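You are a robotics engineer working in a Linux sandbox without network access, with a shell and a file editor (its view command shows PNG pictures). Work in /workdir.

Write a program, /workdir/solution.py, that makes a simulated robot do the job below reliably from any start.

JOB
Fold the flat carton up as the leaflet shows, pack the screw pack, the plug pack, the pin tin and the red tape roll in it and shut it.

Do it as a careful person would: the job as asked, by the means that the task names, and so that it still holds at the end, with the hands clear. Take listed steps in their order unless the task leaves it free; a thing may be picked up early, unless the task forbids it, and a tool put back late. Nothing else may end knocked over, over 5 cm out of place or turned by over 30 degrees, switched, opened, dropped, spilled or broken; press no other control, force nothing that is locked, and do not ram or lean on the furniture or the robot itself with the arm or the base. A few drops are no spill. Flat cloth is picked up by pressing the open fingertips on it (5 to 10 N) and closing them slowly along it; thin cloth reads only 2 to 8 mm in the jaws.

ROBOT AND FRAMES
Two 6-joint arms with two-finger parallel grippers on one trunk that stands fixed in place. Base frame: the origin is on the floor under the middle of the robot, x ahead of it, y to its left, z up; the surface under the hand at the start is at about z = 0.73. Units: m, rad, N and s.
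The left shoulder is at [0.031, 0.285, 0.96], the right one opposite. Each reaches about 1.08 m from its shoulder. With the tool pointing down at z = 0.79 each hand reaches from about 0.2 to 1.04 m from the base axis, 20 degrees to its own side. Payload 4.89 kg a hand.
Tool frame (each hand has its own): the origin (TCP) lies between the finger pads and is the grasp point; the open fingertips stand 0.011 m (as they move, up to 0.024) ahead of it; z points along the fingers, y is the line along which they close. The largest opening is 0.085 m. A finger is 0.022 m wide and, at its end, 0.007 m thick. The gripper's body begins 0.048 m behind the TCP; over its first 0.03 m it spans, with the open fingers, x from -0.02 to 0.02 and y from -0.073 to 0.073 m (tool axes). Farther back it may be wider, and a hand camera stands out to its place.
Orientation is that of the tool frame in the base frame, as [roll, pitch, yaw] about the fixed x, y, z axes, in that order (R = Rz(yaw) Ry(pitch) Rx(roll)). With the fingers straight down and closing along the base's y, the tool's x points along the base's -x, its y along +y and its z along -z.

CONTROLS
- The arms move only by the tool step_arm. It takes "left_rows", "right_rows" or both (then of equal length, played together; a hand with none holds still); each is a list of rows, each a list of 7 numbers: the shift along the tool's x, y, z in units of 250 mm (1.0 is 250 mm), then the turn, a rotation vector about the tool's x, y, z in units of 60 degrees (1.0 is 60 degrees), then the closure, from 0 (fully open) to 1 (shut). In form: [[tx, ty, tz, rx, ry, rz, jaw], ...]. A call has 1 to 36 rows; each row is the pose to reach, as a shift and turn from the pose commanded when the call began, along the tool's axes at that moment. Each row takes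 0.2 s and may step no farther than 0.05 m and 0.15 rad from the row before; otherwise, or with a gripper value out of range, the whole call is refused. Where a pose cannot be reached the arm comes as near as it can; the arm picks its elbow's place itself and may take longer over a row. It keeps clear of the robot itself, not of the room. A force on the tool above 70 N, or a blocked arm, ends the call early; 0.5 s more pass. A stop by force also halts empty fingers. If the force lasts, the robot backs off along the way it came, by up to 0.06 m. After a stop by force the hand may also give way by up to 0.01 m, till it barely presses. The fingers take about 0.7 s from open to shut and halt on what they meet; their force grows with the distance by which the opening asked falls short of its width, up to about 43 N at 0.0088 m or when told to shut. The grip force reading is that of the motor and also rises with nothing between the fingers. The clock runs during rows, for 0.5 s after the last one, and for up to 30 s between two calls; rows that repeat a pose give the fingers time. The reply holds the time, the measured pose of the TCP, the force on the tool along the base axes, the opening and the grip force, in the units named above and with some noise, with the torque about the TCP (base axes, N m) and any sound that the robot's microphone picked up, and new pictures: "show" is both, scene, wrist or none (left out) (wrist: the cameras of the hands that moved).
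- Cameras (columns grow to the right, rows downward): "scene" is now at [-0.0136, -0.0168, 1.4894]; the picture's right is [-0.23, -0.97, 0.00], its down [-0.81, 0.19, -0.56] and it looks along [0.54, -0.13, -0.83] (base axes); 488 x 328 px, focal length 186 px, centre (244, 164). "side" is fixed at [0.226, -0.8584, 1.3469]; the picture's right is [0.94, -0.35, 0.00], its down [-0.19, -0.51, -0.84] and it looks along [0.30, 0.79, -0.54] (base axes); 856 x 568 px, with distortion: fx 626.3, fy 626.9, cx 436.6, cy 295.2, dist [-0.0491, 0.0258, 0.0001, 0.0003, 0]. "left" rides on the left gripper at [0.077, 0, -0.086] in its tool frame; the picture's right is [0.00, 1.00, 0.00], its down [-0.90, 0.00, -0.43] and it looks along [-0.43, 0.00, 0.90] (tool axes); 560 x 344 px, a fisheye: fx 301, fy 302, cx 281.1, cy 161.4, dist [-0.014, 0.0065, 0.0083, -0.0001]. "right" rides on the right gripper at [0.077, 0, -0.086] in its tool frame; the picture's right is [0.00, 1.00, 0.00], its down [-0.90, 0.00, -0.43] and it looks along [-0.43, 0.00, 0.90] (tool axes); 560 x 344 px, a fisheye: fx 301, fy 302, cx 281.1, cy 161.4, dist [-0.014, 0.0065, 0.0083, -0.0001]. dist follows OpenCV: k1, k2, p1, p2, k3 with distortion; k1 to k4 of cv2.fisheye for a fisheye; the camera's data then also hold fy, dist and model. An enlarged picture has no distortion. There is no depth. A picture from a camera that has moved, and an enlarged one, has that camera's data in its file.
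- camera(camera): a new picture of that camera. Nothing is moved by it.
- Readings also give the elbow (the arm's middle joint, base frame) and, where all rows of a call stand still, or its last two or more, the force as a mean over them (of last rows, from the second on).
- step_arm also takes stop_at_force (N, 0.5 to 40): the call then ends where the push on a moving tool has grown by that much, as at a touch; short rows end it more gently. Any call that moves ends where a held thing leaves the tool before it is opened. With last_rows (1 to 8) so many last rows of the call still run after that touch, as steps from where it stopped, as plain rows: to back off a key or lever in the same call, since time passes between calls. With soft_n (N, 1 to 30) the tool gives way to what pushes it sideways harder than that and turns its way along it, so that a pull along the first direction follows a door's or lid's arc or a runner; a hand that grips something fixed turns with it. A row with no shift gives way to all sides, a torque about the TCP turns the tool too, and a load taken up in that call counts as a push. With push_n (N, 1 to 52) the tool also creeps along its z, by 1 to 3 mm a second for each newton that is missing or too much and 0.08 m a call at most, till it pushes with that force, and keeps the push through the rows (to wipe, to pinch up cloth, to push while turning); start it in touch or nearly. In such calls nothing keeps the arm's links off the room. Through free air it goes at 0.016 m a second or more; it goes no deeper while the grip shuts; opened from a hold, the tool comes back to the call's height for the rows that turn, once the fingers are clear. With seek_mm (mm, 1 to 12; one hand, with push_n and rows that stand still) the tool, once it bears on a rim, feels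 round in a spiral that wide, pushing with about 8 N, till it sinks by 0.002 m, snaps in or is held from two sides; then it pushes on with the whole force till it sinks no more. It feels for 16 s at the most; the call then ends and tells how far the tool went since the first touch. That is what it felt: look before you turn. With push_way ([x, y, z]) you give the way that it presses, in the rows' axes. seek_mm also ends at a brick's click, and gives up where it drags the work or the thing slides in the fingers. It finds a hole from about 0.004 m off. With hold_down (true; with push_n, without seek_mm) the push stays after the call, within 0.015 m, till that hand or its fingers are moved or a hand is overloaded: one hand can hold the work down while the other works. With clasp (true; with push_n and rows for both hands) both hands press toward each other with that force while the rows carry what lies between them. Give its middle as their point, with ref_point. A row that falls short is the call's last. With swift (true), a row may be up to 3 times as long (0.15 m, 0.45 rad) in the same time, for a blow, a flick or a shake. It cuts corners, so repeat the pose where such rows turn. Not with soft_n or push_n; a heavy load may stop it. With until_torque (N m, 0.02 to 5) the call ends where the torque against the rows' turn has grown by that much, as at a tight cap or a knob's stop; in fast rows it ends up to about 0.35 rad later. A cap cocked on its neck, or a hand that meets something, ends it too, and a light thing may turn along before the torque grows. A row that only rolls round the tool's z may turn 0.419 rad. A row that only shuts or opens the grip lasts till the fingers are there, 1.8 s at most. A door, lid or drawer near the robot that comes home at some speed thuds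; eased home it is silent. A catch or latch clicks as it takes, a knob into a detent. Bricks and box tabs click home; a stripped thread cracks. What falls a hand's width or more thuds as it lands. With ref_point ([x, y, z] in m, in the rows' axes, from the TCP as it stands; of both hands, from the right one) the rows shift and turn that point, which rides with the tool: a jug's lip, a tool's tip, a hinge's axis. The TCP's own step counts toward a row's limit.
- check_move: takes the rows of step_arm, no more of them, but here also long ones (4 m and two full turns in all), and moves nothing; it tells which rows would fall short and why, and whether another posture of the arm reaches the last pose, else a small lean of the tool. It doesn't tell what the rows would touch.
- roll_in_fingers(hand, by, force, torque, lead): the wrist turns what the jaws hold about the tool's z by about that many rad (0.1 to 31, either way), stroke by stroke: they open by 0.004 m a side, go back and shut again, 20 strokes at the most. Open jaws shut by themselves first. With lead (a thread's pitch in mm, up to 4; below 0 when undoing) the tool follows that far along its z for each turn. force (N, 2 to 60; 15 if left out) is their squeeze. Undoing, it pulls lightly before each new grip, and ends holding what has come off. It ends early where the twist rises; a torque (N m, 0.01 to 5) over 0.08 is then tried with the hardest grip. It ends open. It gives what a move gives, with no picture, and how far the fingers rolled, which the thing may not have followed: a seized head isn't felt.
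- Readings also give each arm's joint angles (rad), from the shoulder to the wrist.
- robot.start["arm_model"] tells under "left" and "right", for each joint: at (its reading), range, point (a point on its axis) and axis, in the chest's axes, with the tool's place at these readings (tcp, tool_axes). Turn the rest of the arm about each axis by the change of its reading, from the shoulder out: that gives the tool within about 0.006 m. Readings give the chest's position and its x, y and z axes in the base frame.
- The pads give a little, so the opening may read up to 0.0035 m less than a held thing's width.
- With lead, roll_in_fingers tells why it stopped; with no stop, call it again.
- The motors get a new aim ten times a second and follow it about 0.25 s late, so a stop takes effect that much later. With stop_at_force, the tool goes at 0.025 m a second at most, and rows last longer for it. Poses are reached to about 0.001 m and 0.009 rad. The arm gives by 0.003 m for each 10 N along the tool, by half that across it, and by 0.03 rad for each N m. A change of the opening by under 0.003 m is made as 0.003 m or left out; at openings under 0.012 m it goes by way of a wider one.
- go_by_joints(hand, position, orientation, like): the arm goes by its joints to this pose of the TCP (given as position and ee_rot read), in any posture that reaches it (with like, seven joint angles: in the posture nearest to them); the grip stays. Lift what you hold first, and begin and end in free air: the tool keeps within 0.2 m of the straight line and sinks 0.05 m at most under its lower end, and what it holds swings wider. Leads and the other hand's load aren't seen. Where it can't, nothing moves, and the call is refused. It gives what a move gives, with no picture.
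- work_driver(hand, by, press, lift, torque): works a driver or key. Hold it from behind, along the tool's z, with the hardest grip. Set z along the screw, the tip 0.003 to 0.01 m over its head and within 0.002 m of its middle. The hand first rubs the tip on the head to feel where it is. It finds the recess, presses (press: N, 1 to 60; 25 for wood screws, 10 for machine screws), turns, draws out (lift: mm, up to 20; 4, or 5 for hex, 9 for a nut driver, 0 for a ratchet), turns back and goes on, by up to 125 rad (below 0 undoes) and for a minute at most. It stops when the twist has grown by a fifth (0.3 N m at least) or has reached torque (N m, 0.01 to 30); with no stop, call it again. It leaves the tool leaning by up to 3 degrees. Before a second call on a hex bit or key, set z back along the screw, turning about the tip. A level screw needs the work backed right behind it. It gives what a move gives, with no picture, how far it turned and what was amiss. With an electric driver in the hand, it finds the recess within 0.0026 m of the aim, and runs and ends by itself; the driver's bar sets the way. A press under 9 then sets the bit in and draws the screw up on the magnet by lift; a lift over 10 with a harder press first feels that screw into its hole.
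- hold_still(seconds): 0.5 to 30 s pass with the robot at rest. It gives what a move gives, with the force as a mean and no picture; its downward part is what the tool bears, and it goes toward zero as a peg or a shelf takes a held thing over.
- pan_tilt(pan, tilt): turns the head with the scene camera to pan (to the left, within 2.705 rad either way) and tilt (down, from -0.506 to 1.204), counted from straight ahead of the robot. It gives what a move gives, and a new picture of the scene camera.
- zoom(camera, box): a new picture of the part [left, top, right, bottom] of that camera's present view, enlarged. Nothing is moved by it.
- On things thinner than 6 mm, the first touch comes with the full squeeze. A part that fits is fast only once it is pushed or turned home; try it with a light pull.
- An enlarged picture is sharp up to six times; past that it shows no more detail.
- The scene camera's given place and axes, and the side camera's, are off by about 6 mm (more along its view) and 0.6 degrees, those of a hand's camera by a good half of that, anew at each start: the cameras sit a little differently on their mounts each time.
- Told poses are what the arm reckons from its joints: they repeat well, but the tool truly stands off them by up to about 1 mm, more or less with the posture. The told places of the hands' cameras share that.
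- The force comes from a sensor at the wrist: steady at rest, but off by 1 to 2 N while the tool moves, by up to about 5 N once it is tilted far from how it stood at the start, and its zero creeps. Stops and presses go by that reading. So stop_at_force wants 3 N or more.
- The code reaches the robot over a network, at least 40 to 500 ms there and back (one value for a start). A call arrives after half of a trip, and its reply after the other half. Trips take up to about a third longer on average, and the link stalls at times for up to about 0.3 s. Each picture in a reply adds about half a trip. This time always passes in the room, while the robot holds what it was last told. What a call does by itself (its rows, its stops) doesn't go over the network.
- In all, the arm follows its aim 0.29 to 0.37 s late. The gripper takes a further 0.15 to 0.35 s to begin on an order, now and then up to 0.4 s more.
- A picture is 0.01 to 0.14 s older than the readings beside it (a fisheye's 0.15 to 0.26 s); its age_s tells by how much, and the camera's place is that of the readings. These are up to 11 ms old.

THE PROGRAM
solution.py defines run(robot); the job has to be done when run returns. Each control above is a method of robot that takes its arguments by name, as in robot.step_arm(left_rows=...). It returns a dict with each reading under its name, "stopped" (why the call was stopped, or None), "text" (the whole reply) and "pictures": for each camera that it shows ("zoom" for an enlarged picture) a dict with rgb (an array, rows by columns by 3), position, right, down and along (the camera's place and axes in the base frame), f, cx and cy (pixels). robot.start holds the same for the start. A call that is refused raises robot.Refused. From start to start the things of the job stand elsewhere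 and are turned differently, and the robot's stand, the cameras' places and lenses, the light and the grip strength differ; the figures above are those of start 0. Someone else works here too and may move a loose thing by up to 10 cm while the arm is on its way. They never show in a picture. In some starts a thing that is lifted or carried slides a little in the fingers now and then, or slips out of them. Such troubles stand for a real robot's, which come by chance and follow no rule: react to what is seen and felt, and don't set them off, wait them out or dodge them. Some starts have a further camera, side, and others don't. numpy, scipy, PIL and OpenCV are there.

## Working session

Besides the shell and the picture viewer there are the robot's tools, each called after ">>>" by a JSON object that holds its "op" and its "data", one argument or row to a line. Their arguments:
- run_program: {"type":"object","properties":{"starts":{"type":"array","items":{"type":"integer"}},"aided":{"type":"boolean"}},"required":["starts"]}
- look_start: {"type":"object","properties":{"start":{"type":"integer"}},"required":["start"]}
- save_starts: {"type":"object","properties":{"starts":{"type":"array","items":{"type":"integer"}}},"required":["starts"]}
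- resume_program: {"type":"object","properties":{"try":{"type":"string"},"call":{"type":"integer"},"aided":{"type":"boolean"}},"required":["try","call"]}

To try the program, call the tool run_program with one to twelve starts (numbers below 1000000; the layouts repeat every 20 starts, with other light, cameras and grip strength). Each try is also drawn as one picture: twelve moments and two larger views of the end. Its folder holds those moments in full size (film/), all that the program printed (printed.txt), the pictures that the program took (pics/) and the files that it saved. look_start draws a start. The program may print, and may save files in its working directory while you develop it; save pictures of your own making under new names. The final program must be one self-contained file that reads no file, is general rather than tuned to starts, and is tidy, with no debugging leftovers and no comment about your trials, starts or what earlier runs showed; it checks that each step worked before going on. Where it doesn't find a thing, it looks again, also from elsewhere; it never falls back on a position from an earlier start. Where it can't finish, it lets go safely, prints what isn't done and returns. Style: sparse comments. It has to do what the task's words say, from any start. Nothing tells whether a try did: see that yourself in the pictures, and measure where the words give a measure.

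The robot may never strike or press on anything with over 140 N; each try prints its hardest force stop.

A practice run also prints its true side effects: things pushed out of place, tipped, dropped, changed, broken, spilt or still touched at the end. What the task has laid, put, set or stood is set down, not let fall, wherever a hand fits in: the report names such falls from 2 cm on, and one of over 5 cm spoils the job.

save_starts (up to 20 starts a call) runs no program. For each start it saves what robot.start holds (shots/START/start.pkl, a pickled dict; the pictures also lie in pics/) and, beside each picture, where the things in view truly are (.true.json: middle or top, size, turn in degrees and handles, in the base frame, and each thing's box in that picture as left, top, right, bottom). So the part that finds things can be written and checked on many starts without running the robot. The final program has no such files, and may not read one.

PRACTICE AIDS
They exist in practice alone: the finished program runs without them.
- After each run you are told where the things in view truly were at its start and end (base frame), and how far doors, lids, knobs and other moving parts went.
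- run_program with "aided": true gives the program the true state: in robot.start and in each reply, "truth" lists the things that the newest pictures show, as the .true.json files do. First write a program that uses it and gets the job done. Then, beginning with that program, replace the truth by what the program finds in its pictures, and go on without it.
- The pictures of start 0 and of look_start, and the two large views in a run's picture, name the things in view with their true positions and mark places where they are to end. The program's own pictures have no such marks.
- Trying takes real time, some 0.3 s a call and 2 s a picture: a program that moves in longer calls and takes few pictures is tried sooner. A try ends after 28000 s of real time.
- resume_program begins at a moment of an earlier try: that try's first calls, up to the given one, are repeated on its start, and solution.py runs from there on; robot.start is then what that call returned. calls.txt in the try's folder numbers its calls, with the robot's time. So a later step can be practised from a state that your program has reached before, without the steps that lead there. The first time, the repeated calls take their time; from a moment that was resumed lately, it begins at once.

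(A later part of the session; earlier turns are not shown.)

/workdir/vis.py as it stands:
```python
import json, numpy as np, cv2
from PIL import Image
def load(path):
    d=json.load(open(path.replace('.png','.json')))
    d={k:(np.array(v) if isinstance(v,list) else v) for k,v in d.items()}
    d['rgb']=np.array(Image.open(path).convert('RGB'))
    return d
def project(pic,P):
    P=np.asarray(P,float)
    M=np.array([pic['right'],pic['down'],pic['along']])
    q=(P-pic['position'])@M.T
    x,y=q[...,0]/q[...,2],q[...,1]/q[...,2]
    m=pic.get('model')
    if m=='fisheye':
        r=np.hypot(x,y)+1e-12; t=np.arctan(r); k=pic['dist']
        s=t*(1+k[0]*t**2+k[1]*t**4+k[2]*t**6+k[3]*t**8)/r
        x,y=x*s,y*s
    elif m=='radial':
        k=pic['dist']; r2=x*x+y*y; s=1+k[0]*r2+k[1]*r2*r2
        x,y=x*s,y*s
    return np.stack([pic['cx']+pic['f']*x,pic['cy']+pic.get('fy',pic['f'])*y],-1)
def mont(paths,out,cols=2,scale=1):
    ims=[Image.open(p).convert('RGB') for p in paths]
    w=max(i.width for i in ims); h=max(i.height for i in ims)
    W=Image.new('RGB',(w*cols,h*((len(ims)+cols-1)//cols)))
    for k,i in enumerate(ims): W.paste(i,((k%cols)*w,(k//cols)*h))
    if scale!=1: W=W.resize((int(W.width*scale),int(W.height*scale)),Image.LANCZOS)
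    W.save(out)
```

```bash
cd /workdir && cat src/job.py
```

```text
def on_panel(d, deg, length, lap):
    """Where the tip of an upright finger goes to hold a panel at this angle, lapping its edge."""
    e = swing(d, Z, deg)
    return length * e - HALF * swing(d, Z, deg + 90) - lap * (Z if deg < 90 else e)


def backing(points, m, R, thick=FINGER_T):
    """How far the fingers must back off along m to be just clear of these points."""
    q, w = points @ R, m @ R + 1e-9
    t = (q[None] - np.array([[-FINGER_W, -thick, -1], [FINGER_W, thick, 0]])[:, None]) / w
    enter, leave = t.min(0).max(1), t.max(0).min(1)
    return leave[enter < leave].max()


class Bench:
    """Knows where the carton is. Its frame has x along the front wall and y towards the lid.

    The hand at the front wall is called front, the one at the lid back."""
    LOOKOUTS = ((0.52, 0.17), (0.68, 0.30), (0.42, 0.34), (0.70, 0.15), (0.58, 0.48))

    def __init__(self, robot):
        self.A = Arms(robot)
        self.mounts = {h: np.zeros(6) for h in HANDS}
        self.angles, self.firm = {}, set()
        self.set_carton(vec(0.5, 0, TABLE), np.pi)

    def set_carton(self, centre, yaw):
        self.c, self.yaw, self.C = np.array(centre, float), yaw, turn(Z, yaw)
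        self.front, self.back = HANDS if self.C[1, 1] < 0 else HANDS[::-1]
        self.sides = (1, -1) if self.C[0, 0] > 0 else (-1, 1)  # far, near
        self.near = self.sides[1] * X
        self.upright = frame(-Z, self.near)

    def at(self, p, R, gap=0.0, x=0.0, y=0.0):
        """The pose that puts the point (x, y) of the fingertips' plane at p; p and R are in the carton's frame."""
        R = self.C @ R
        return Pose(self.c + self.C @ p - R @ vec(x, y, tip_reach(gap)), R, gap)

    def local(self, p):
        return (p - self.c) @ self.C

    def shift(self, h, d, gap=None):
        return self.A.aim[h].moved(self.C @ d, gap)

    def push(self, h):
        return -np.array(self.A.last[h + '_force']) @ self.C

    def play(self, paths, **options):
        why = self.A.play(paths, **options)
        if why:
            raise Trouble(why)

    def go(self, h, goals, step=0.03, angle=0.13):
        self.play({h: self.A.path(h, goals, step, angle)})

    def touch(self, h, goal, step=MM, force=3):
        """Feels its way towards goal and tells whether it met something."""
        self.A.sync(h)
        return bool(self.A.play({h: self.A.path(h, goal, step)}, stop_at_force=force))

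    def grip(self, h, gap):
        self.go(h, [self.A.aim[h].moved(gap=gap)] * 3)
        return self.A.gap(h)

    def route(self, h, goal):
        """A way to goal that keeps above the carton."""
        top = max(s[:, 2].max() for s in folded(self.c, self.yaw, self.angles)) + 0.06
        now = self.A.aim[h]
        return [q.moved(max(top - q.p[2], 0) * Z) for q in (now, goal)] + [goal]

    def look(self, goals):
        """Takes the hands through lists of poses and returns their pictures."""
        self.play({h: self.A.path(h, g + g[-1:] * 2, 0.04) for h, g in goals.items()}, show='wrist')
        for h in goals:
            self.A.sync(h)
        return [View(self.A.last['pictures'][h], h, self.A.aim[h]) for h in goals]

    def look_out(self, x, y):
        return self.look({h: self.route(h, self.A.looking(h, vec(x, side * y, TABLE + 0.44), -Z, -X))
                          for h, side in zip(HANDS, (1, -1))})

    def look_over(self, places):
        eye = 0.1 * self.near + 0.26 * Z
        along, top = self.C @ swing(-Z, -self.near, 22), self.C @ self.near
        return self.look({h: self.route(h, self.A.looking(h, self.c + self.C @ (eye + y * Y), along, top))
                          for h, y in places.items()})

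    def calibrate(self, views, z_spread):
        """Finds the flat carton and the errors of the hand cameras' mounts together."""
        def model(x):
            return folded(x[:3], x[3], {}), dict(zip(HANDS, x[4:].reshape(2, 6)))
        spread = [0.02, 0.02, z_spread, 0.05] + ([0.003] * 3 + [0.005] * 3) * 2
        x, _, share = fit(views, 'card', model, [*self.c, self.yaw] + [0] * 12, spread)
        self.set_carton(x[:3], x[3])
        self.mounts = model(x)[1]
        return share

    def find_carton(self):
        for lookout in self.LOOKOUTS:
            views = self.look_out(*lookout)
            centre, yaw, self.mat_x = find_flat(views, self.mounts, TABLE + 0.013)
            self.set_carton(centre, yaw)
            if self.calibrate(views, 0.01) < 0.5:
                continue
            F, B = self.front, self.back
            views += self.look({h: [self.A.looking(h, self.c + self.C @ vec(0, y, 0.25), -Z, self.C @ top)]
                                for h, y, top in ((F, -0.11, Y), (B, 0.24, -Y))})
            views += self.look_over({F: -0.08, B: 0.22})
            if self.calibrate(views, 0.01) < 0.7:
                continue
            self.go(F, self.at(0.015 * Z, self.upright, 0.02))
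            self.touch(F, self.at(0.006 * Z, self.upright, 0.02), 0.003)
            if self.touch(F, self.at(-0.008 * Z, self.upright, 0.02)):
                self.c[2] = self.A.aim[F].tip()[2] - HALF
                self.calibrate(views, 0.0001)
                self.go(F, [self.shift(F, 0.05 * Z), self.at(vec(0, -0.12, 0.14), self.upright, OPEN)])
                return
        raise Trouble('the carton was not found')

    def survey(self, places, *creases):
        """Measures where the carton is now, and how far these creases are bent."""
        for further in (0, 0.05, 0.1):
            views = self.look_over({h: y + further * (1 if h == self.back else -1) for h, y in places.items()})
            centre, yaw, self.angles, share = track(views, self.mounts, self.c, self.yaw, self.angles, self.firm, creases)
            self.set_carton(centre, yaw)
            if share > 0.35:
                return views
        raise Trouble('the carton is not seen as it should be')


class Folder(Bench):
    def hold_down(self, h, p, lean):
        out = Y if h == self.back else -Y
        R = frame(swing(-Z, -out, lean), out)
        self.go(h, [self.at(p + 0.14 * Z + 0.05 * out, R), self.at(p + 0.015 * Z, R)])
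        if not self.touch(h, self.at(p, R), 0.002, 4):
            raise Trouble('the carton is not under the hand')

    def press(self, h, force=29):
        self.A.sync(h)
        for _ in range(4):
            now = -self.push(h)[2]
            if now > 0.85 * force:
                break
            self.go(h, self.A.aim[h].moved(-(force - now) / 2200 * vec(0.15, 0, 1)), 0.004)

    def ease(self, h):
        if -self.push(h)[2] < 8:
            self.A.sync(h)
        self.go(h, self.A.aim[h].moved(self.A.pose(h).p - self.A.aim[h].p + MM * Z), 0.004)

    def pry(self, hinge, d, length, force, rise, to):
        """Lifts the edge of a flat panel by friction, walks the fingers down past it and swings it up."""
        A, h, gap = self.A, self.front, 20 * MM
        edge = hinge + length * d
        R = frame(-Z, d) if d[1] else self.upright
        x = -FINGER_W * np.sign(R[:, 0] @ d)

        def beside(out, up):
            return self.at(edge + (out * d + up * Z) * MM, R, gap, x)
        # Coming from the card's side nudges away anything that lies close to the edge.
        self.go(h, [beside(-18, 100), beside(-18, 8), beside(10, 8), beside(4, 5)], 0.02)
        if self.touch(h, beside(4, -5)):
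            low = self.shift(h, 0.3 * MM * Z)
        else:
            low = beside(4, -1.5)
        self.press(self.back)
        self.go(h, [low] * 2)
        zero = self.push(h)
        self.go(h, self.shift(h, -5.5 * MM * d), 0.5 * MM)
        for _ in range(6):
            now = -(self.push(h) - zero) @ d
            if now > 0.85 * force:
                break
            self.go(h, self.shift(h, -min((force - now) / 3500, 1.5 * MM) * d), 0.5 * MM)
        t = np.degrees(np.arcsin(rise / length))
        self.go(h, [self.shift(h, length * (swing(d, Z, k * t) - d) - k * MM * d) for k in (0.1, 0.3, 0.6, 1)])
        out = self.C @ d
        side = np.sign(np.cross(Z, out) @ A.aim[h].R[:, 1])
        for corner, axis, deg in ((1, Z, 4), (1, out, 12), (1, Z, -4), (-1, Z, -4), (-1, out, -12), (-1, Z, 4)):
            a = A.aim[h]
            pivot = a.p + a.R @ vec(x, corner * (gap / 2 + FINGER_T), tip_reach(gap))
            self.go(h, a.turned(pivot, turn(axis, side * rad(deg))), angle=0.05)

        def finger(deg):
            return self.at(hinge + on_panel(d, deg, length, 7 * MM), R, gap, x)
        squeeze = (A.aim[h].p - finger(t).p) @ self.C

        def pressing(deg):
            fade = np.clip((75 - deg) / 35, 0, 1)
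            return finger(deg).moved(fade * self.C @ (squeeze @ d * swing(d, Z, deg - t) + squeeze[2] * Z))
        self.go(h, [pressing(deg) for deg in np.arange(t + 4, to + 4, 4).clip(0, to)], 0.008)
        return finger

    def raise_side(self, s):
        """Card springs back, so it is bent well past upright and held there."""
        finger = self.pry(86.5 * MM * s * X - 0.012 * Y, s * X, 50 * MM, 11, 10 * MM, 165)
        self.A.wait(6)
        self.go(self.front, [finger(t) for t in range(160, 69, -10)] + [finger(70).moved(0.06 * Z)], 0.015)
        self.ease(self.back)
        self.angles.update({('side', s): 92, ('front ear', s): -40, ('back ear', s): -40})

    def fold_ear(self, end, s, to, hold):
        h, out = (self.front, -Y) if end == 'front ear' else (self.back, Y)
        hinge = (87 * s * X + 75.5 * out + 9 * Z) * MM

        def finger(deg):
            n = swing(out, -s * X, deg + 90)
            back = HALF + FINGER_W * abs(n[0]) + FINGER_T * abs(n[1])
            return self.at(hinge + 42 * MM * swing(out, -s * X, deg) - back * n, self.upright)
        start = int(min(self.angles[end, s], 20) - 22)
        self.go(h, [finger(start).moved(0.08 * Z), finger(start)])
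        self.go(h, [finger(t) for t in range(start + 5, to, 10)] + [finger(to)], 0.01)
        if hold:
            self.A.wait(hold)
        self.go(h, [finger(t) for t in range(to, 44, -15)] + [finger(40), finger(40).moved(0.08 * Z)], 0.02)
        self.angles[end, s] = 85

    def raise_front(self):
        finger = self.pry(-79 * MM * Y, -Y, 105.5 * MM, 9, 14 * MM, 97)
        self.go(self.front, [finger(t) for t in (80, 65, 50, 38)])
        self.go(self.front, self.shift(self.front, 0.06 * Z - 0.02 * Y))
        self.angles.update(front=40, top=0, inner=0)

    def roll_front(self):
        """Rolls the front wall over the ears: one finger leads the inner wall, the other ends behind the outer."""
        h, R = self.front, self.upright
        inner = np.sign(R[1, 1])

        def finger(front, top, wall, gap=0.05):
            t = front + top + wall
            p = (-79 * Y + 50 * swing(-Y, Z, front) + 7 * swing(-Y, Z, front + top)) * MM
            p = p + on_panel(-Y, t, 47.5 * MM, 10 * MM)
            if t > 190:
                gap = min(gap, p[1] + 80.5 * MM + (265 - t) * 0.06 * MM)
            return self.at(p, R, gap, y=inner * (gap / 2 + FINGER_T * np.clip((190 - t) / 20, 0, 1)))
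        way = (30, 0, 0), (88, 5, 5), (90, 45, 14), (90, 65, 14), (90, 80, 18), (90, 90, 40), (90, 90, 65)
        self.go(h, [finger(*way[0]).moved(0.05 * Z), finger(*way[0])])
        for a, b in zip(way, way[1:]):
            self.go(h, [finger(*angles) for angles in blend(a, b, 8)], 0.012)
        self.angles.update(front=90, top=90, inner=90)

    def lock_front(self):
        """Pinches the double wall low down, then presses its tabs into their slots."""
        A, h, R = self.A, self.front, self.upright

        def pinch(z, gap):
            return self.at(vec(0, -80.5, z) * MM, R, gap * MM, y=-np.sign(R[1, 1]) * max(gap, 10) * MM / 2)
        A.heard = ''
        self.go(h, [pinch(6, 30)] * 2)
        self.go(h, [pinch(6, 20), pinch(6.5, 16), pinch(7, 12), pinch(7.5, 8), pinch(8, 0), pinch(8, 0)])
        for lean in (8, 0, 8, 0):
            self.go(h, pinch(8, 0).turned(self.c + self.C @ vec(0, -80.5, 8) * MM, turn(self.C @ X, rad(lean))), angle=0.04)
        self.go(h, [pinch(8, 30)] * 3 + [pinch(70, 30)])
        self.go(h, [self.at(vec(0, -73, z) * MM, R) for z in (66, 66, 66, 66, 55)])
        A.sync(h)
        for _ in range(7):
            self.go(h, self.shift(h, -3 * MM * Z), 1.5 * MM)
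            if -self.push(h)[2] > 22:
                break
        self.go(h, self.shift(h, 0.05 * Z))
        return 'click' in A.heard

    def hold_front(self):
        h, p = self.front, vec(0, -75.7, 20) * MM
        self.go(h, [self.at(p + 0.07 * Z, self.upright, 0.035), self.at(p + 0.002 * Z, self.upright, 0.035)])
        self.go(h, [self.at(p, self.upright)] * 4)
        if not 7 * MM < self.A.gap(h) < 13 * MM:
            raise Trouble('the front wall is not between the fingers')

    def let_go_front(self):
        self.grip(self.front, 0.03)
        self.go(self.front, self.shift(self.front, 0.08 * Z))

    def lid(self, back, lid=0):
        """The lid's crease, its direction and its inner normal, for these angles of the two back creases."""
        return (79 * Y + 50.2 * swing(Y, Z, back)) * MM, swing(Y, Z, back + lid), swing(Y, Z, back + lid + 90)

    def on_lid(self, back, lid, along, gap):
        o, e, _ = self.lid(back, lid)
        return self.at(o + along * MM * e, frame(-e, self.near), gap)

    def raise_back(self):
        """The front hand tips the tray until the back hand can take the lid by its end."""
        A, F, B = self.A, self.front, self.back
        level, pivot = A.aim[F], vec(0, -80.5 * MM, -HALF)

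        def tipped(deg):
            return level.turned(self.c + self.C @ pivot, turn(self.C @ X, rad(deg)))
        end, e = pivot + 0.400 * swing(Y, Z, 23.7), swing(Y, Z, 38)
        R = frame(-e, self.near)
        self.go(B, self.at(end + 0.06 * e + 0.02 * Z, R, 0.07))
        self.go(F, [tipped(t) for t in range(5, 26, 5)])
        self.go(B, self.at(end - 0.025 * e, R, 0.07), 0.015)
        shares = np.linspace(0.1, 1, 10)
        self.play({F: [tipped(25 * (1 - k)) for k in shares],
                   B: [A.aim[B].towards(self.on_lid(45, 0, 165, 0.03), k) for k in shares]})
        self.go(B, self.on_lid(45, 0, 130, 0.024), 0.01)
        self.go(B, [self.on_lid(45, 0, 130, 0)] * 3)
        if not MM < A.gap(B) < 6 * MM:
            raise Trouble('the lid is not between the fingers')
        self.go(B, [self.on_lid(*a, 130, 0) for a in blend((45, 0), (90, 0), 9)])
        A.wait(4)
        self.go(B, [self.on_lid(*a, 130, 0) for a in blend((90, 0), (38, 8), 6)])
        self.angles.update(back=38, lid=8)

    def fold_wing(self, s):
        h, d = self.front, s * X
        o, e, n = self.lid(self.angles['back'], self.angles['lid'])
        o = o + 82 * MM * d
        out, along = np.meshgrid(np.arange(43.0), np.arange(52, 141.0))
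        out, along = (a[along < 140.5 - out * 15 / 42, None] * MM for a in (out, along))

        def finger(deg):
            k = np.clip((deg - 40) / 60, 0, 1)
            R = frame(swing(-Z, Y, 14 + 16 * k), -Y)
            a, m = swing(d, n, deg), swing(d, n, deg - 90)
            tip = o + (38 - 6 * k) * MM * a + (116 - 36 * k) * MM * e
            return self.at(tip + backing(o + out * a + along * e + HALF * m - tip, m, R) * m, R)
        self.go(h, self.route(h, finger(-18).moved(0.09 * Z)) + [finger(-18)])
        self.go(h, [finger(t) for t in range(-15, 166, 5)], 0.012)
        self.A.wait(7)
        self.go(h, [finger(t) for t in range(150, 69, -10)] + [finger(70).moved(0.09 * Z)], 0.02)
        self.angles['wing', s] = 93

    def fold_flap(self):
        h, back, lid = self.back, self.angles['back'], self.angles['lid']

        def bent(lower, deg, gap=0.0, beyond=7):
            o, e, n = self.lid(back - lower, lid)
            a = swing(e, n, deg)
            return self.at(o + 147.9 * MM * e + beyond * MM * a, frame(-a, self.near), gap)
        self.grip(h, 0.014)
        self.go(h, bent(0, 0, 0.014), 0.012)
        self.go(h, [bent(0, 0)] * 3)
        self.go(h, [bent(*a) for a in blend((0, 0), (22, 115), 20)])
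        self.go(h, [bent(*a) for a in blend((22, 115), (6, 55), 10)])
        self.go(h, [bent(6, 55, 0.04)] * 3 + [bent(6, 55, 0.06, 70)])
        self.angles['flap'] = 55

    def lid_finger(self, back, lid, along, lean):
        """The open hand with its upper finger on the lid; without along, the lower one backs the back wall."""
        o, e, n = self.lid(back, lid)
        R, gap = frame(swing(-Z, -Y, lean), self.near), 0.07
        card = o + np.arange(149.0)[:, None] * MM * e - HALF * n
        if along:
            tip, m = o + along * MM * e, -n
        else:
            tip, m = (81 * MM - (gap + FINGER_T / 2) * np.cos(rad(lean))) * Y, Z
        tip = tip + backing(card - tip, m, R, FINGER_T / 2) * m
        return self.at(tip, R, gap, y=np.sign(R[2, 1]) * (gap + FINGER_T) / 2)

    def lower_lid(self):
        F, B = self.front, self.back
        self.hold_down(F, vec(0, -76 * MM, 0.05), 35)
        self.press(F, 22)
        way = (22, 0, 128, 45), (60, 5, 128, 45), (90, 15, 70, 45), (90, 35, 65, 40), (90, 55, 68, 32)
        start = self.lid_finger(*way[0])
        self.go(B, self.route(B, start.moved(0.09 * self.C @ swing(Y, Z, 45))) + [start])
        for a, b in zip(way, way[1:]):
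            self.go(B, [self.lid_finger(*k) for k in blend(a, b, 8)], 0.015)
        self.go(B, self.lid_finger(90, 63, 0, 30), 0.004)

    def tuck_flap(self):
        F, B, R = self.front, self.back, frame(-Z, -Y)

        def finger(lid, flap):
            o, e, n = self.lid(90, lid)
            return self.at(o + 147.9 * MM * e + 31 * MM * swing(e, n, flap) + HALF * swing(e, n, flap - 90), R, x=-FINGER_W)
        self.ease(F)
        self.go(F, [self.shift(F, -0.04 * Y + 0.02 * Z), self.at(vec(0, -0.135, 0.13), R), finger(62, 30)])
        self.A.sync(F)
        self.go(F, [finger(62, flap) for flap in range(35, 106, 5)])
        lids = np.arange(64, 77, 2)
        self.play({B: [self.lid_finger(90, lid + 1, 0, 30) for lid in lids],
                   F: [finger(lid, 105 - (lid - 62) * 0.2) for lid in lids]})
        self.go(B, [self.lid_finger(90, lid, 0, 30) for lid in (79, 81)])
        self.go(F, self.shift(F, -0.05 * Y + 0.03 * Z))
        self.go(B, [self.lid_finger(90, lid, 0, 30) for lid in range(82, 95, 2)])
        self.A.wait(3)
        self.go(B, self.shift(B, 0.1 * swing(Z, Y, 20)))
        self.angles.update(back=89, lid=91, flap=88)
```

```bash
cd /workdir && cat src/see.py src/carton.py
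```

```text
# Hue and saturation ranges.
COLOURS = {'card': (24, 46, 0.30, 0.64), 'mat': (110, 185, 0.25, 1),
           'screw pack': (200, 240, 0.33, 1), 'plug pack': (38, 62, 0.60, 1),
           'pin tin': (13, 29, 0.62, 1), 'red tape roll': (-14, 12, 0.42, 1)}


class View:
    """A hand camera's picture without its distortion."""
    SIZE, FOCAL, CENTRE = (800, 520), 300.0, vec(400, 250)

    def __init__(self, pic, hand, pose):
        self.hand, self.p = hand, np.array(pic['position'], float)
        self.R = np.column_stack([pic['right'], pic['down'], pic['along']])
        lens = np.array([[pic['f'], 0, pic['cx']], [0, pic['fy'], pic['cy']], [0, 0, 1]], float)
        plain = np.array([[self.FOCAL, 0, self.CENTRE[0]], [0, self.FOCAL, self.CENTRE[1]], [0, 0, 1]])
        maps = cv2.fisheye.initUndistortRectifyMap(lens, np.array(pic['dist'], float), np.eye(3), plain,
                                                   self.SIZE, cv2.CV_32FC1)
        rgb = cv2.remap(np.asarray(pic['rgb'], np.float32) / 255, *maps, cv2.INTER_LINEAR)
        signs = np.array([(x, y, z) for x in (-1, 1) for y in (-1, 1) for z in (-1, 1)])
        own = [(middle + signs * half) @ pose.R.T + pose.p for middle, half in hand_boxes(pose.gap)[:5]]
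        own = cv2.dilate(np.uint8(self.draw(own, np.zeros(6))), np.ones((21, 21), np.uint8))
        self.seen = (cv2.erode(np.uint8(rgb.max(2) > 0), np.ones((5, 5), np.uint8)) > 0) & (own == 0)
        self.rgb = cv2.GaussianBlur(rgb, (0, 0), 0.7)
        self.hsv = cv2.cvtColor(self.rgb, cv2.COLOR_RGB2HSV)

    def mask(self, name):
        h0, h1, s0, s1 = COLOURS[name]
        h, s, v = cv2.split(self.hsv)
        return ((h - h0) % 360 < h1 - h0) & (s > s0) & (s <= s1) & (v > (0.06 if name == 'mat' else 0.13))

    def votes(self, expected=None):
        """How much each pixel speaks for card. Dark ones may be the other hand in front of it."""
        card = self.mask('card')
        if expected is not None:
            labels = cv2.connectedComponents(cv2.morphologyEx(np.uint8(card), cv2.MORPH_OPEN, np.ones((3, 3), np.uint8)))[1]
            card &= (np.bincount(labels[expected], minlength=labels.max() + 1) > 200)[labels] & (labels > 0)
        return np.float32(np.where(card, 1, np.where(self.mask('mat'), -1, -0.5 * (self.hsv[..., 2] > 0.25))) * self.seen)

    def project(self, points, mount):
        """mount: how the camera truly sits off its told place, as a shift and a turn."""
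        q = ((points - self.p) @ self.R - mount[:3]) @ Rot.from_rotvec(mount[3:]).as_matrix()
        return self.CENTRE + self.FOCAL * q[..., :2] / np.maximum(q[..., 2:], 0.01)

    def on_plane(self, pixel, z, mount):
        ray = self.R @ Rot.from_rotvec(mount[3:]).apply([*(pixel - self.CENTRE) / self.FOCAL, 1])
        eye = self.p + self.R @ mount[:3]
        return eye + ray * (z - eye[2]) / min(ray[2], -1e-3)

    def draw(self, solids, mount):
        image = np.zeros(self.SIZE[::-1], np.uint8)
        for s in solids:
            hull = cv2.convexHull(np.int32(16 * self.project(s, mount).clip(-2000, 2000)))
            cv2.fillConvexPoly(image, hull, 1, shift=4)
        return image > 0

    def outline(self, solids, mount):
        """Points of the silhouette of convex solids, each as two corners and a share, with their normals."""
        ends, shares, first = [], [], 0
        corners = self.project(np.vstack(solids), mount)
        for s in solids:
            hull = first + cv2.convexHull(np.float32(corners[first:first + len(s)]), returnPoints=False).ravel()
            for i, j in zip(hull, np.roll(hull, -1)):
                n = int(min(np.linalg.norm(corners[j] - corners[i]), 600) / 5 + 0.7)
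                ends += [(i, j)] * n
                shares += list((np.arange(n) + 0.5) / max(n, 1))
            first += len(s)
        ends, shares = np.array(ends, int).reshape(-1, 2), np.array(shares)[:, None]
        along = corners[ends[:, 1]] - corners[ends[:, 0]]
        normals = along[:, ::-1] * (1, -1) / np.linalg.norm(along, axis=1, keepdims=True)
        at = self.project(between(np.vstack(solids), ends, shares), mount)
        free = ~sample(self.draw(solids, mount), at, normals, np.arange(2, 8.0)).any(1)
        free &= sample(self.seen, at, normals, np.arange(-4, 5.0, 4)).all(1)
        return ends[free], shares[free], at[free], normals[free]

    def edges(self, name, at, normals, reach):
        """How far along each normal the colour ends; nan where it doesn't."""
        steps = np.arange(-reach - 3, reach + 3.1, 0.5)
        mask = self.mask(name)
        shade = self.rgb @ np.float32([1, -0.5, -0.5]) if name == 'card' else np.float32(mask)
        inside, level = (sample(a, at, normals, steps) for a in (mask, shade))
        fall = (level[:, :-2] - level[:, 2:]).clip(0)
        blur = cv2.GaussianBlur(fall, (9, 1), 1.5)[:, 5:-5] * (inside[:, :-12] > 0.7) * (inside[:, 12:] < 0.3)
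        near = np.abs(steps[1:-1] - steps[6:-6][blur.argmax(1), None]) <= 2
        weight = near * fall ** 2 + 1e-12
        return np.where(blur.max(1) > 0.012, weight @ steps[1:-1] / weight.sum(1), np.nan)


def between(corners, ends, shares):
    return corners[ends[:, 0]] * (1 - shares) + corners[ends[:, 1]] * shares


def sample(image, at, normals, steps):
    if not len(at):
        return np.zeros((0, len(steps)), np.float32)
    grid = np.float32(at[:, None] + normals[:, None] * steps[:, None])
    return cv2.remap(np.float32(image), grid, None, cv2.INTER_LINEAR)


def fit(views, name, model, guess, spread, reaches=(12, 6, 3, 3)):
    """Fits a model's silhouette to pictures. model(x) gives convex solids and the cameras' mounts.

    Returns x, its uncertainty, and the share of the outline that was found in its place."""
    step, guess, spread = np.zeros(len(guess)), np.array(guess, float), np.array(spread, float)
    for reach in reaches:
        solids, mounts = model(guess + spread * step)
        found, total = [], 0
        for view in views:
            ends, shares, at, normals = view.outline(solids, mounts[view.hand])
            if len(at):
                off = view.edges(name, at, normals, reach)
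                ok = np.isfinite(off)
                found.append((view, ends[ok], shares[ok], (at + off[:, None] * normals)[ok], normals[ok]))
                total += len(at)

        def misses(step):
            solids, mounts = model(guess + spread * step)
            corners = np.vstack(solids)
            return np.concatenate([[]] + [((v.project(between(corners, e, s), mounts[v.hand]) - at) * n).sum(1)
                                          for v, e, s, at, n in found])
        for _ in range(5):
            miss = misses(step)
            slope = np.column_stack([(misses(step + 1e-3 * e) - miss) / 1e-3 for e in np.eye(len(step))])
            weight = 0.25 / (1 + (miss / (0.3 * reach)) ** 2)
            stiff = (slope.T * weight) @ slope + np.eye(len(step))
            step = step - np.linalg.solve(stiff, slope.T @ (weight * miss) + step)
    share = (np.abs(misses(step)) < 1.5).sum() / max(total, 1)
    return guess + spread * step, spread * np.sqrt(np.diag(np.linalg.inv(stiff))), share


def blank():
    """The carton's panels: parent, a point of the crease, the way out from it, and the outline, in mm.

    x runs along the front wall and y towards the lid, from the middle of the bottom."""
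    def across(*half):
        return list(half) + [(-x, y) for x, y in half]
    panels = {
        'bottom': (None, 0, Y, across((86.5, -79), (86.5, 79))),
        'front': ('bottom', -79 * Y, -Y, across((87.8, -79), (87.8, -129))),
        'top': ('front', -129 * Y, -Y, across((84, -129), (84, -136))),
        'inner': ('top', -136 * Y, -Y, across((84, -136), (81.2, -184.5))),
        'back': ('bottom', 79 * Y, Y, across((86.5, 79), (86.5, 129.2))),
        'lid': ('back', 129.2 * Y, Y, across((83, 129.2), (83, 277.5))),
        'flap': ('lid', 277.1 * Y, Y, across((77.5, 277.1), (66, 319.1)))}
    for s in (1, -1):
        def mirrored(*points):
            return [(s * x, y) for x, y in points]
        side = 'side', s
        panels['tab', s] = 'inner', 0, -Y, mirrored((31, -184), (64, -184), (63, -187.5), (32, -187.5))
        panels[side] = 'bottom', 86.5 * s * X, s * X, mirrored((86.5, -77), (136.7, -77), (136.7, 77), (86.5, 77))
        panels['front ear', s] = side, -75.6 * Y, -Y, mirrored((90, -76), (134.8, -76), (134.8, -116), (124.4, -136), (90, -136))
        panels['back ear', s] = side, 75.6 * Y, Y, mirrored((90, 76), (134.7, 76), (134.7, 113), (124.4, 133.2), (90, 133.2))
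        panels['wing', s] = 'lid', 82 * s * X, s * X, mirrored((82, 135), (99, 143), (113.5, 160), (124.2, 182),
                                                               (124.2, 255), (82, 270))
    return panels


PANELS = blank()


def folded(centre, yaw, angles):
    """The panels as solids in the base frame, for creases bent by these angles in degrees."""
    placed, solids = {None: (turn(Z, yaw), centre)}, []
    for name, (parent, crease, out, outline) in PANELS.items():
        R, p = placed[parent]
        if angles.get(name):
            Q = turn(np.cross(out, Z), rad(angles[name]))
            R, p = R @ Q, p + R @ (crease - Q @ crease) * MM
        placed[name] = R, p
        solids.append(np.array([(x, y, z) for x, y in outline for z in (-1.5, 1.5)]) * MM @ R.T + p)
    return solids


def find_flat(views, mounts, z):
    """The place and turn at which the flat carton best matches these pictures, and the mat's middle in x."""
    cell = 0.004
    grid = np.stack(np.meshgrid(np.arange(-0.1, 1.2, cell), np.arange(-0.8, 0.8, cell), [z], indexing='ij'), -1)[:, :, 0]
    card = sum(cv2.remap(view.votes(), np.float32(view.project(grid, mounts[view.hand])), None, cv2.INTER_LINEAR)
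               for view in views)
    mat = np.append(grid[card < -0.9, 0], 0.5)
    best = (-np.inf, None, None)
    for yaw in rad(np.arange(0, 360, 2.0)):
        shape = np.zeros((181, 181), np.uint8)
        for s in folded(np.zeros(3), yaw, {}):
            cv2.fillConvexPoly(shape, cv2.convexHull(np.int32(16 * (90 + s[:, 1::-1] / cell))), 1, shift=4)
        shape = 2 * np.float32(shape) - cv2.dilate(shape, np.ones((9, 9), np.uint8))
        _, score, _, (j, i) = cv2.minMaxLoc(cv2.matchTemplate(card, shape, cv2.TM_CCORR))
        if score > best[0]:
            best = score, grid[i + 90, j + 90], yaw
    return *best[1:], np.percentile(mat, [2, 98]).mean()


def track(views, mounts, centre, yaw, angles, firm, creases):
    """Fits a partly folded carton, starting from what is expected.

    The firm creases keep their angles; those in creases may stand at any."""
    votes = [view.votes(view.draw(folded(centre, yaw, angles), mounts[view.hand])) for view in views]
    names = [name for name in angles if name not in firm]
    x = vec(*centre[:2], yaw, *(angles[name] for name in names))

    def model(x):
        return folded(vec(x[0], x[1], centre[2]), x[2], angles | dict(zip(names, x[3:]))), mounts

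    def cover(x):
        solids = model(x)[0]
        return sum(vote[view.draw(solids, mounts[view.hand])].sum() for view, vote in zip(views, votes))
    axes = np.eye(len(x))
    for _ in range(2):
        for i in (3 + names.index(name) for name in creases):
            expected = angles[names[i - 3]]
            tries = np.arange(-60 if 'ear' in names[i - 3][0] else 0, 131, 5)
            x[i] = max(tries, key=lambda a: cover(x + (a - x[i]) * axes[i]) - 3 * abs(a - expected))
        best = cover(x)
        for step in (0.04, 0.015, 0.005):
            moves = [k * step * m for m in (axes[0], axes[1], 5 * axes[2]) for k in (1, -1)]
            while max(scores := [cover(x + m) for m in moves]) > best:
                best, x = max(scores), x + moves[np.argmax(scores)]
    x, _, share = fit(views, 'card', model, x, [0.01, 0.01, 0.05] + [4] * len(names), (8, 5, 3, 2))
    return vec(x[0], x[1], centre[2]), x[2], angles | dict(zip(names, x[3:])), share
```

```bash
cd /workdir && cat src/items.py src/pack.py src/dbg.py exp.py lib.py
```

```text
# Length, width and height; a round thing has no length.
ITEMS = {'screw pack': (0.056, 0.040, 0.020), 'plug pack': (0.058, 0.042, 0.020),
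         'pin tin': (None, 0.048, 0.019), 'red tape roll': (None, 0.050, 0.019)}


def item_shape(name):
    """The corners of the part of a thing that has its colour."""
    length, width, height = ITEMS[name]
    if length:
        ring = np.array([(x, y) for x in (-length, length) for y in (-width, width)]) / 2
    else:
        ring = width / 2 * np.array([(np.cos(a), np.sin(a)) for a in rad(np.arange(0, 360, 15))])
    return np.array([(x, y, z) for x, y in ring for z in (height / 2, 0.003 if name == 'pin tin' else -height / 2)])


def spot(view, name, mount, z):
    """Roughly where a picture shows a thing, or None."""
    mask = cv2.morphologyEx(np.uint8(view.mask(name)), cv2.MORPH_OPEN, np.ones((3, 3), np.uint8))
    mask = cv2.morphologyEx(mask, cv2.MORPH_CLOSE, np.ones((5, 5), np.uint8))
    best, place = 0.3, None
    for blob in cv2.findContours(mask, cv2.RETR_EXTERNAL, cv2.CHAIN_APPROX_SIMPLE)[0]:
        middle, size, _ = cv2.minAreaRect(blob)
        p = view.on_plane(vec(*middle), z, mount)
        whole = view.draw([item_shape(name) + p], mount).sum() + 1
        share = cv2.contourArea(cv2.convexHull(blob)) / whole
        if best < share < 1.7 and max(size) < 2.2 * np.sqrt(whole) and 0.15 < p[0] < 1.05 and abs(p[1]) < 0.8:
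            best, place = share, p
    return place


def item_pose(views, name, mounts, near):
    """The middle and the axes of a thing that lies near this place, and how well its outline fits."""
    shape, best = item_shape(name), (None, None, -1)

    def axes(x):
        return Rot.from_rotvec([x[3], x[4], 0]).as_matrix() @ turn(Z, x[5])

    def model(x):
        return [shape @ axes(x).T + x[:3]], mounts
    for yaw in rad([0, 45, 90, 135] if ITEMS[name][0] else [0]):
        for tilt in rad([(0, 0), (18, 0), (-18, 0), (0, 18), (0, -18)]):
            x, _, share = fit(views, name, model, [*near, *tilt, yaw], [0.02, 0.02, 0.006, 0.4, 0.4, 0.8], (14, 8, 4, 2))
            if share > best[2]:
                best = x[:3], axes(x), share
    return best


def clearance(pose, points):
    """How far the hand stays from these points."""
    boxes = hand_boxes(pose.gap)
    beyond = np.abs(((points - pose.p) @ pose.R)[:, None] - boxes[:, 0]) - boxes[:, 1]
    return (np.linalg.norm(beyond.clip(0), axis=2) + beyond.max(2).clip(None, 0)).min()


def filled(solid):
    """Points all over a convex solid."""
    shares = np.linspace(0, 1, 15)[:, None, None, None]
    return (shares * solid[:, None] + (1 - shares) * solid).reshape(-1, 3)


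class Packer(Folder):
    PLACES = {'screw pack': (-37, -29), 'plug pack': (37, 32), 'pin tin': (-31, 32), 'red tape roll': (31, -29)}

    def __init__(self, robot):
        super().__init__(robot)
        self.sighted = {}

    def note(self, views):
        for view in views:
            for name in ITEMS:
                place = spot(view, name, self.mounts[view.hand], self.c[2] + 0.008)
                if place is not None:
                    self.sighted[name] = place

    def is_inside(self, name):
        return name in self.sighted and (np.abs(self.local(self.sighted[name])[:2]) < (0.068, 0.056)).all()

    def parked(self, h):
        side = 1 if h == 'left' else -1
        return Pose(vec(0.45, self.c[1] + side * 0.36, TABLE + 0.28), frame(-Z, -X), OPEN)

    def find_item(self, name):
        """Returns the hand that is to take the thing, its middle and its axes."""
        lookouts = iter(self.LOOKOUTS * 2)
        for _ in range(14):
            if name not in self.sighted:
                self.note(self.look_out(*next(lookouts, self.LOOKOUTS[0])))
                continue
            near = self.sighted.pop(name)
            h, other = HANDS if near[1] > self.c[1] else HANDS[::-1]
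            self.go(other, self.route(other, self.parked(other)))
            views = []
            for deg in (-40, 40):
                above = Pose(vec(*near[:2], self.c[2] + 0.16), frame(-Z, swing(-X, Y, deg)), OPEN)
                views += self.look({h: [above] if views else self.route(h, above)})
            self.note(views)
            if name in self.sighted and np.linalg.norm(self.sighted[name] - near) < 0.03:
                middle, axes, share = item_pose(views, name, self.mounts, self.sighted[name])
                if share > 0.6:
                    return h, middle, axes
        raise Trouble(f'the {name} was not found')

    def grasp_for(self, name, middle, axes):
        """The grasp with most room round it. It leans halfway to a thing that lies aslant."""
        length, width, _ = ITEMS[name]
        n = unit(axes[:, 2] + Z)
        solids = folded(self.c, self.yaw, self.angles)
        others = [item_shape(other) + p for other, p in self.sighted.items() if other != name]
        points = np.vstack([filled(s) for s in solids[1:] + others])
        ways = (axes[:, 0], -axes[:, 0]) if length else [swing(-X, Y, deg) for deg in range(-90, 91, 15)]
        poses = [Pose(middle + n * (tip_reach(width) - 4 * MM), frame(-n, x), width + 0.018) for x in ways if x[0] < 0.4]

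        def worth(q):
            return min(clearance(q, points), 0.012) - 0.002 * q.R[0, 0] - 0.015 * abs(q.R[2, 1])
        return max(poses, key=worth)

    def take(self, h, name, middle, axes):
        width, grasp = ITEMS[name][1], self.grasp_for(name, middle, axes)
        up = -grasp.R[:, 2]
        above = Pose(grasp.p + 0.05 * up + 0.09 * Z, frame(-Z, -X), grasp.gap)
        view, = self.look({h: [above, grasp.moved(0.05 * up + 0.05 * Z), grasp.moved(0.05 * up)]})
        expected = view.draw([item_shape(name) @ axes.T + middle], self.mounts[h]) & view.seen
        self.note([view])
        if (view.mask(name) & expected).sum() < 0.55 * expected.sum():
            return False
        self.go(h, grasp.moved(0.028 * up))
        if self.touch(h, grasp, 0.003, 4):
            if (self.A.aim[h].p - grasp.p) @ up > 0.007:
                self.go(h, grasp.moved(0.06 * up))
                return False
            self.go(h, self.A.aim[h].moved(MM * up))
        if abs(self.grip(h, width - 0.006) - width) < 0.004:
            return True
        self.grip(h, grasp.gap)
        self.go(h, grasp.moved(0.06 * up))
        return False

    def carry(self, h, name):
        """Carries the thing low, round the open lid, to above its place. Tells whether it is still held."""
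        gap, R = self.A.aim[h].gap, frame(-Z, Y if h == self.back else -Y)
        (x, y, _), (to_x, to_y) = self.local(self.A.aim[h].tip()), vec(*self.PLACES[name]) * MM
        way = [(x, y)]
        if y > 0.08:
            lid_x = (self.c + self.C @ (0.2 * Y))[0]
            side = np.sign(x) if abs(x) > 0.1 else self.sides[int(lid_x > self.mat_x - 0.02)]
            way += [(side * max(abs(x), 0.155), y), (side * 0.155, min(y, 0.25)), (side * 0.155, to_y)]
        poses = [self.at(vec(*p, 0.09), R, gap) for p in way + [(to_x, to_y)]]
        lifted = [self.A.aim[h].moved(0.03 * Z), self.at(vec(x, y, 0.09), self.upright, gap)]
        why = self.A.play({h: self.A.path(h, lifted + poses, 0.025)}, carrying=True)
        if why and 'left the tool' not in why:
            raise Trouble(why)
        return not why and self.A.gap(h) > gap + 0.002

    def set_down(self, h, name):
        """Lowers the thing until it stands, and only then lets go."""
        self.go(h, self.shift(h, (0.04 - self.local(self.A.aim[h].tip())[2]) * Z))
        self.touch(h, self.shift(h, -0.038 * Z), 0.002)
        self.grip(h, ITEMS[name][1] + 0.01)
        self.go(h, self.shift(h, 0.1 * Z))

    def pack(self, name):
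        for _ in range(6):
            h, middle, axes = self.find_item(name)
            if not self.take(h, name, middle, axes):
                continue
            self.sighted.pop(name, None)
            if not self.carry(h, name):
                self.go(h, self.A.aim[h].moved(0.08 * Z))
                continue
            self.set_down(h, name)
            self.note(self.survey({h: 0}))
            if self.is_inside(name):
                return
        raise Trouble(f'the {name} is not in the box')


# ---- practice only ----
import sys as _sys, time as _time, pickle as _pickle, base64 as _b64
_LOG = open('log.txt', 'w')
TRUTH = {}
SNAP = set()
NCALL = [0]
def log(*a):
    print(*a, file=_LOG, flush=True)
def short(k):
    return ''.join(w[0] for w in k[0].split()) + '+-'[k[1] < 0] if isinstance(k, tuple) else k[:2]
def tname(k):
    if isinstance(k, tuple):
        return ('right ' if k[1] > 0 else 'left ') + ('lid wing' if k[0] == 'wing' else k[0])
    return {'front': 'front wall', 'top': 'wall top', 'inner': 'inner wall', 'back': 'back wall', 'lid': 'lid', 'flap': 'lid flap', 'bottom': '-'}[k]
def take_truth(r):
    for t in r.get('truth') or []:
        TRUTH[t['name'].replace('flat carton ', '')] = t
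def truth_line(J):
    t = TRUTH.get('flat carton')
    if not t: return ''
    d = (np.array(t['centre']) - J.c) @ J.C * 1000
    s = f"true-est=({d[0]:.1f},{d[1]:.1f},{(t['yaw'] - np.degrees(J.yaw) + 180) % 360 - 180:.1f})" + (f" tilt{t['tilt']}" if t['tilt'] else '')
    return s + ' ' + ' '.join(f"{short(k)}={TRUTH[tname(k)]['now']:.0f}" for k in PANELS if k[0] != 'tab' and abs(TRUTH.get(tname(k), {}).get('now', 0)) > 1.5)
def debug(J, robot):
    A = J.A
    take_truth(robot.start)
    cam = 'side' if 'side' in robot.start['pictures'] else 'scene'
    for name in ('step_arm', 'hold_still', 'zoom', 'camera'):
        def wrap(f):
            def g(**kw):
                NCALL[0] += 1
                r = f(**kw); take_truth(r); return r
            return g
        setattr(robot, name, wrap(getattr(robot, name)))
    pic = robot.start['pictures'][cam]
    def snap():
        q = (J.c + J.C @ vec(0, 0.04, 0.05) - pic['position']) @ np.column_stack([pic['right'], pic['down'], pic['along']])
        u, v, w = pic['cx'] + pic['f'] * q[0] / q[2], pic['cy'] + pic['f'] * q[1] / q[2], pic['f'] * 0.24 / q[2]
        H, W = pic['rgb'].shape[:2]
        robot.zoom(camera=cam, box=[int(max(u - w, 0)), int(max(v - .8 * w, 0)), int(min(u + w, W)), int(min(v + .8 * w, H))])
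        log(f'      snap #{NCALL[0]}', truth_line(J))
    J.snap = snap
    play, depth = A.play, [0]
    def logged(paths, **kw):
        f, names = _sys._getframe(1), []
        while f and f.f_code.co_name != 'run':
            if f.f_code.co_name not in ('go', 'play', 'logged', '<lambda>', 'w'): names.append(f'{f.f_code.co_name}:{f.f_lineno}')
            f = f.f_back
        want = {h: p[-1] for h, p in paths.items()}
        n = max(len(p) for p in paths.values())
        clear = min(apart(*[paths[h][min(i, len(paths[h]) - 1)] if h in paths else A.aim[h] for h in HANDS]) for i in range(n))
        why = play(paths, **kw)
        s = f"#{NCALL[0]} t={A.last['time']:.0f} {'<'.join(names[:2])}"
        for h in paths:
            q = A.pose(h)
            s += f" | {'F' if h == J.front else 'B'} tip={np.round(J.local(q.tip()) * 1000, 1).tolist()} F={np.round(J.push(h)).astype(int).tolist()} gap={q.gap * 1000:.1f}"
            e, a = np.linalg.norm(q.p - want[h].p) * 1000, np.degrees(np.linalg.norm(rotvec(q.R.T @ want[h].R)))
            if e > 2 or a > 1.5: s += f' ERR={e:.0f}mm,{a:.0f}d'
        for h in HANDS:
            if h not in paths and np.linalg.norm(J.push(h)) > 4: s += f" oF={np.round(J.push(h)).astype(int).tolist()}"
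        if clear < 0.02: s += f' CLEAR={clear * 1000:.0f}'
        keys = ('time', 'left', 'right', 'chest', 'head', 'truth', 'picture')
        more = [l[:150] for l in A.last['text'].splitlines() if l.strip() and not l.startswith(keys)]
        if 'mm,' in s and not why and all(np.linalg.norm(J.push(h)) < 7 for h in paths) and max(np.linalg.norm(A.pose(h).p - want[h].p) for h in paths) > 0.005: more = [A.last['text'][:1500]]
        log(s, *(['STOP ' + why[:60]] if why else more))
        if SNAP & {n.split(':')[0] for n in names[:1]}: snap()
        return why
    A.play = logged
    survey = J.survey
    def w(*a):
        c0, y0 = J.c.copy(), J.yaw
        views = survey(*a)
        d = J.local(c0) * -1000
        log(f"   SURVEY moved=({d[0]:.1f},{d[1]:.1f},{np.degrees(J.yaw - y0):.1f}) share={SHARE[0]:.2f}", ' '.join(f'{short(k)}={v:.0f}' for k, v in J.angles.items()), '\n          ', truth_line(J))
        save(J)
        return views
    J.survey = w
    find = J.find_item
    def wf(name):
        h, m, R = find(name); t = TRUTH.get(name)
        log('   ITEM', name, h, np.round(m, 3), f'tilt {np.degrees(np.arccos(R[2, 2])):.0f} share {SHARE[0]:.2f}', t and (np.round((t['centre'] - m) * 1000, 1), t['tilt']))
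        return h, m, R
    J.find_item = wf
SHARE = [0]
_fit = fit
def fit(*a, **k):
    r = _fit(*a, **k); SHARE[0] = r[2]; return r
STATES = {}
def save(J):
    STATES[NCALL[0]] = {k: __import__('copy').deepcopy(v) for k, v in J.__dict__.items() if k != 'A' and not callable(v)}, {h: (q.p, q.R, q.gap) for h, q in J.A.aim.items()}, J.A.camera
    _pickle.dump(STATES, open('states.pkl', 'wb'))
def restore(J, blob, n):
    d, aims, J.A.camera = _pickle.loads(_b64.b64decode(blob))
    J.__dict__.update(d); J.A.aim = {h: Pose(*a) for h, a in aims.items()}; NCALL[0] = n
def balls(q):
    w = q.gap / 2
    b = [(0, s * (w + 0.004), z, 0.012) for s in (1, -1) for z in (0.005, -0.015)] + [(0, s * (0.02 + 0.7 * w), -0.055, 0.022) for s in (1, -1)]
    b += [(0, 0, z, 0.042) for z in (-0.1, -0.14, -0.18, -0.22)] + [(0, 0, -0.26, 0.06), (0.077, 0, -0.095, 0.025)]
    b = np.array(b); return b[:, :3] @ q.R.T + q.p, b[:, 3]
def apart(a, b):
    (p, r), (q, s) = balls(a), balls(b)
    return (np.linalg.norm(p[:, None] - q[None], axis=2) - r[:, None] - s[None]).min()
def guarded(f):
    def run(robot):
        try: f(robot)
        except Exception as e:
            import traceback; log(traceback.format_exc()); print('FAIL', repr(e)[:100])
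    return run
def items_line(J):
    return ' '.join(f"{n[:4]}={np.round(J.local(np.array(TRUTH[n]['centre'])) * 1000).astype(int).tolist()},{TRUTH[n]['tilt']}" for n in ITEMS if n in TRUTH)
@guarded
def run(robot):
    J = Packer(robot); debug(J, robot)
    SNAP.update({'lock_front','fold_flap','lower_lid','tuck_flap','set_down'})
    J.find_carton(); log('found', truth_line(J), SHARE, J.c, J.mat_x)
    F, B = J.front, J.back
    far, near = J.sides
    J.hold_down(B, 0.025*Y, 32)
    J.survey({F:-0.1})
    for s in J.sides:
        J.raise_side(s); J.survey({F:-0.1}, ('side',s), ('front ear',s)); assert J.angles['side',s]>70
    J.press(B,20)
    for s in J.sides: J.fold_ear('front ear',s,155,0)
    J.ease(B); J.go(B,J.shift(B,0.01*Z)); J.hold_down(B,0.06*Y,32)
    J.survey({F:-0.12}, ('front ear',far), ('front ear',near))
    J.raise_front(); J.survey({F:-0.14},'front'); assert J.angles['front']>20
    J.roll_front(); ok=J.lock_front(); log('click',ok)
    J.ease(B); J.go(B,J.shift(B,0.1*Z))
    J.survey({F:-0.14,B:0.2},'front',('back ear',far),('back ear',near)); assert ok
    tray={'front':89.5,'top':92,'inner':88}|{(k,s):90.3 for k in ('side','front ear') for s in J.sides}
    J.angles.update(tray); J.firm=set(tray)
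    J.hold_front()
    for s in J.sides: J.fold_ear('back ear',s,160,5)
    J.survey({B:0.2},('back ear',far),('back ear',near))
    J.raise_back(); J.let_go_front()
    J.survey({F:0})
    for s in J.sides: J.fold_wing(s)
    J.survey({F:0},('wing',far),('wing',near))
    J.hold_front(); J.fold_flap(); J.let_go_front()
    J.note(J.survey({F:-0.1,B:0.28}))
    for n in ITEMS: J.pack(n); log(items_line(J))
    J.survey({F:-0.1,B:0.28})
    J.lower_lid(); J.tuck_flap()
    J.survey({F:-0.14,B:0.14},'lid')
import json, numpy as np, cv2, time
from vis import load, mont
from lay import truths
for _f in ('base','see','carton','items'): exec(open(f'/workdir/src/{_f}.py').read())
def true_pose(T):
    P={'flat carton':(0,0),'lid flap':(0,297),'inner wall':(0,-160),'lid':(0,204),'front wall':(0,-104),'back wall':(0,104.5),'wall top':(0,-132.5)}
    a=np.array([T[k]['centre'][:2] for k in P if k in T]); v=np.array([P[k][1] for k in P if k in T])/1000
    d=np.polyfit(v,a,1)[0]; yaw=np.arctan2(d[1],d[0])-np.pi/2
    return np.array(T['flat carton']['centre'][:2]), yaw
def overlay(view,solids,mount,col=(255,0,255)):
    im=(view.rgb*255).astype(np.uint8).copy()
    e,s,at,n=view.outline(solids,mount)
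    for p in at: cv2.circle(im,tuple(np.int32(p*16)),10,col,-1,cv2.LINE_AA,4)
    return im
import pickle, glob
def surveys(run):
    """[(call, state, views)]"""
    S=pickle.load(open(f'runs/{run}/states.pkl','rb')); out=[]
    nums=sorted({f.split('/')[-1][:3] for h in HANDS for f in glob.glob(f'runs/{run}/pics/*_{h}.png')})[4:]
    return S,nums
def views_of(run,n): return [View(load(f'runs/{run}/pics/{n}_{h}.png'),h) for h in HANDS if glob.glob(f'runs/{run}/pics/{n}_{h}.png')]
_View=View
def View(pic,h,gap=0.085):
    axes=np.column_stack([[0,1,0],unit(vec(-0.902,0,-0.4315)),unit(vec(-0.4315,0,0.902))])
    R=np.column_stack([pic['right'],pic['down'],pic['along']])@axes.T
    return _View(pic,h,Pose(pic['position']-R@vec(.077,0,-.086),R,gap))
```

```bash
cd /workdir && ls runs | tail -8 && ls runs/042_start1 && wc runs/042_start*/log.txt && tail -30 runs/042_start4/log.txt | cut -c1-600
```

```text
040_start0
040_start1
040_start2
041_start0
041_start1
042_start1
042_start2
042_start4
calls.txt
film
film.png
log.txt
pics
printed.txt
solution.py
states.pkl
  327  4687 32141 runs/042_start1/log.txt
  293  4170 28869 runs/042_start2/log.txt
  216  2769 18978 runs/042_start4/log.txt
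  836 11626 79988 total
left_grasp_force: 0.1
left_joint angles: [0.105, -0.639, 0.0, 2.574, 1.873, 1.564, 0.079]
left_elbow: [-0.193, 0.4399, 1.3011]
right_position: [0.2256, -0.3152, 0.9287]
right_ee_rot: [-3.14, -0.061, 3.11]
right_force: [0.4, 0.2, 1.8]
right_ft_torque: [-0.04, 0.03, 0.02]
right_finger_gap: 0.0851
right_grasp_force: 0.1
right_joint angles: [-0.171, -0.881, 0.0, 2.59, 1.649, 1.581, -0.14]
right_elbow: [-0.2621, -0.3569, 1.2301]
right hand out of reach, approached as far as the arm can: row 7 (row 7: the arm would meet the robot's body; short by 0.016 m and 0.0 rad)
left joints allow a turn about the tool's z of: [3.142, -2.967]
right joints allow a turn about the tool's z of: [1.047, -0.698]
chest position: [-0.0, 0.0002, 0.9599]
chest axes: [[1.0, 0.0, 0.0], [0.0, 1.0, 0.0], [0.0, 0.0, 1.0]]
head pan, tilt: [-0.051, 0.988]
Traceback (most recent call last):
  File "solution.py", line 1040, in run
    try: f(robot)
         ~^^^^^^^
  File "solution.py", line 1075, in run
    J.note(J.survey({F:-0.1,B:0.28}))
           ~~~~~~~~^^^^^^^^^^^^^^^^^
  File "solution.py", line 1007, in w
    views = survey(*a)
  File "solution.py", line 563, in survey
    raise Trouble('the carton is not seen as it should be')
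<run_path>.Trouble: the carton is not seen as it should be
```

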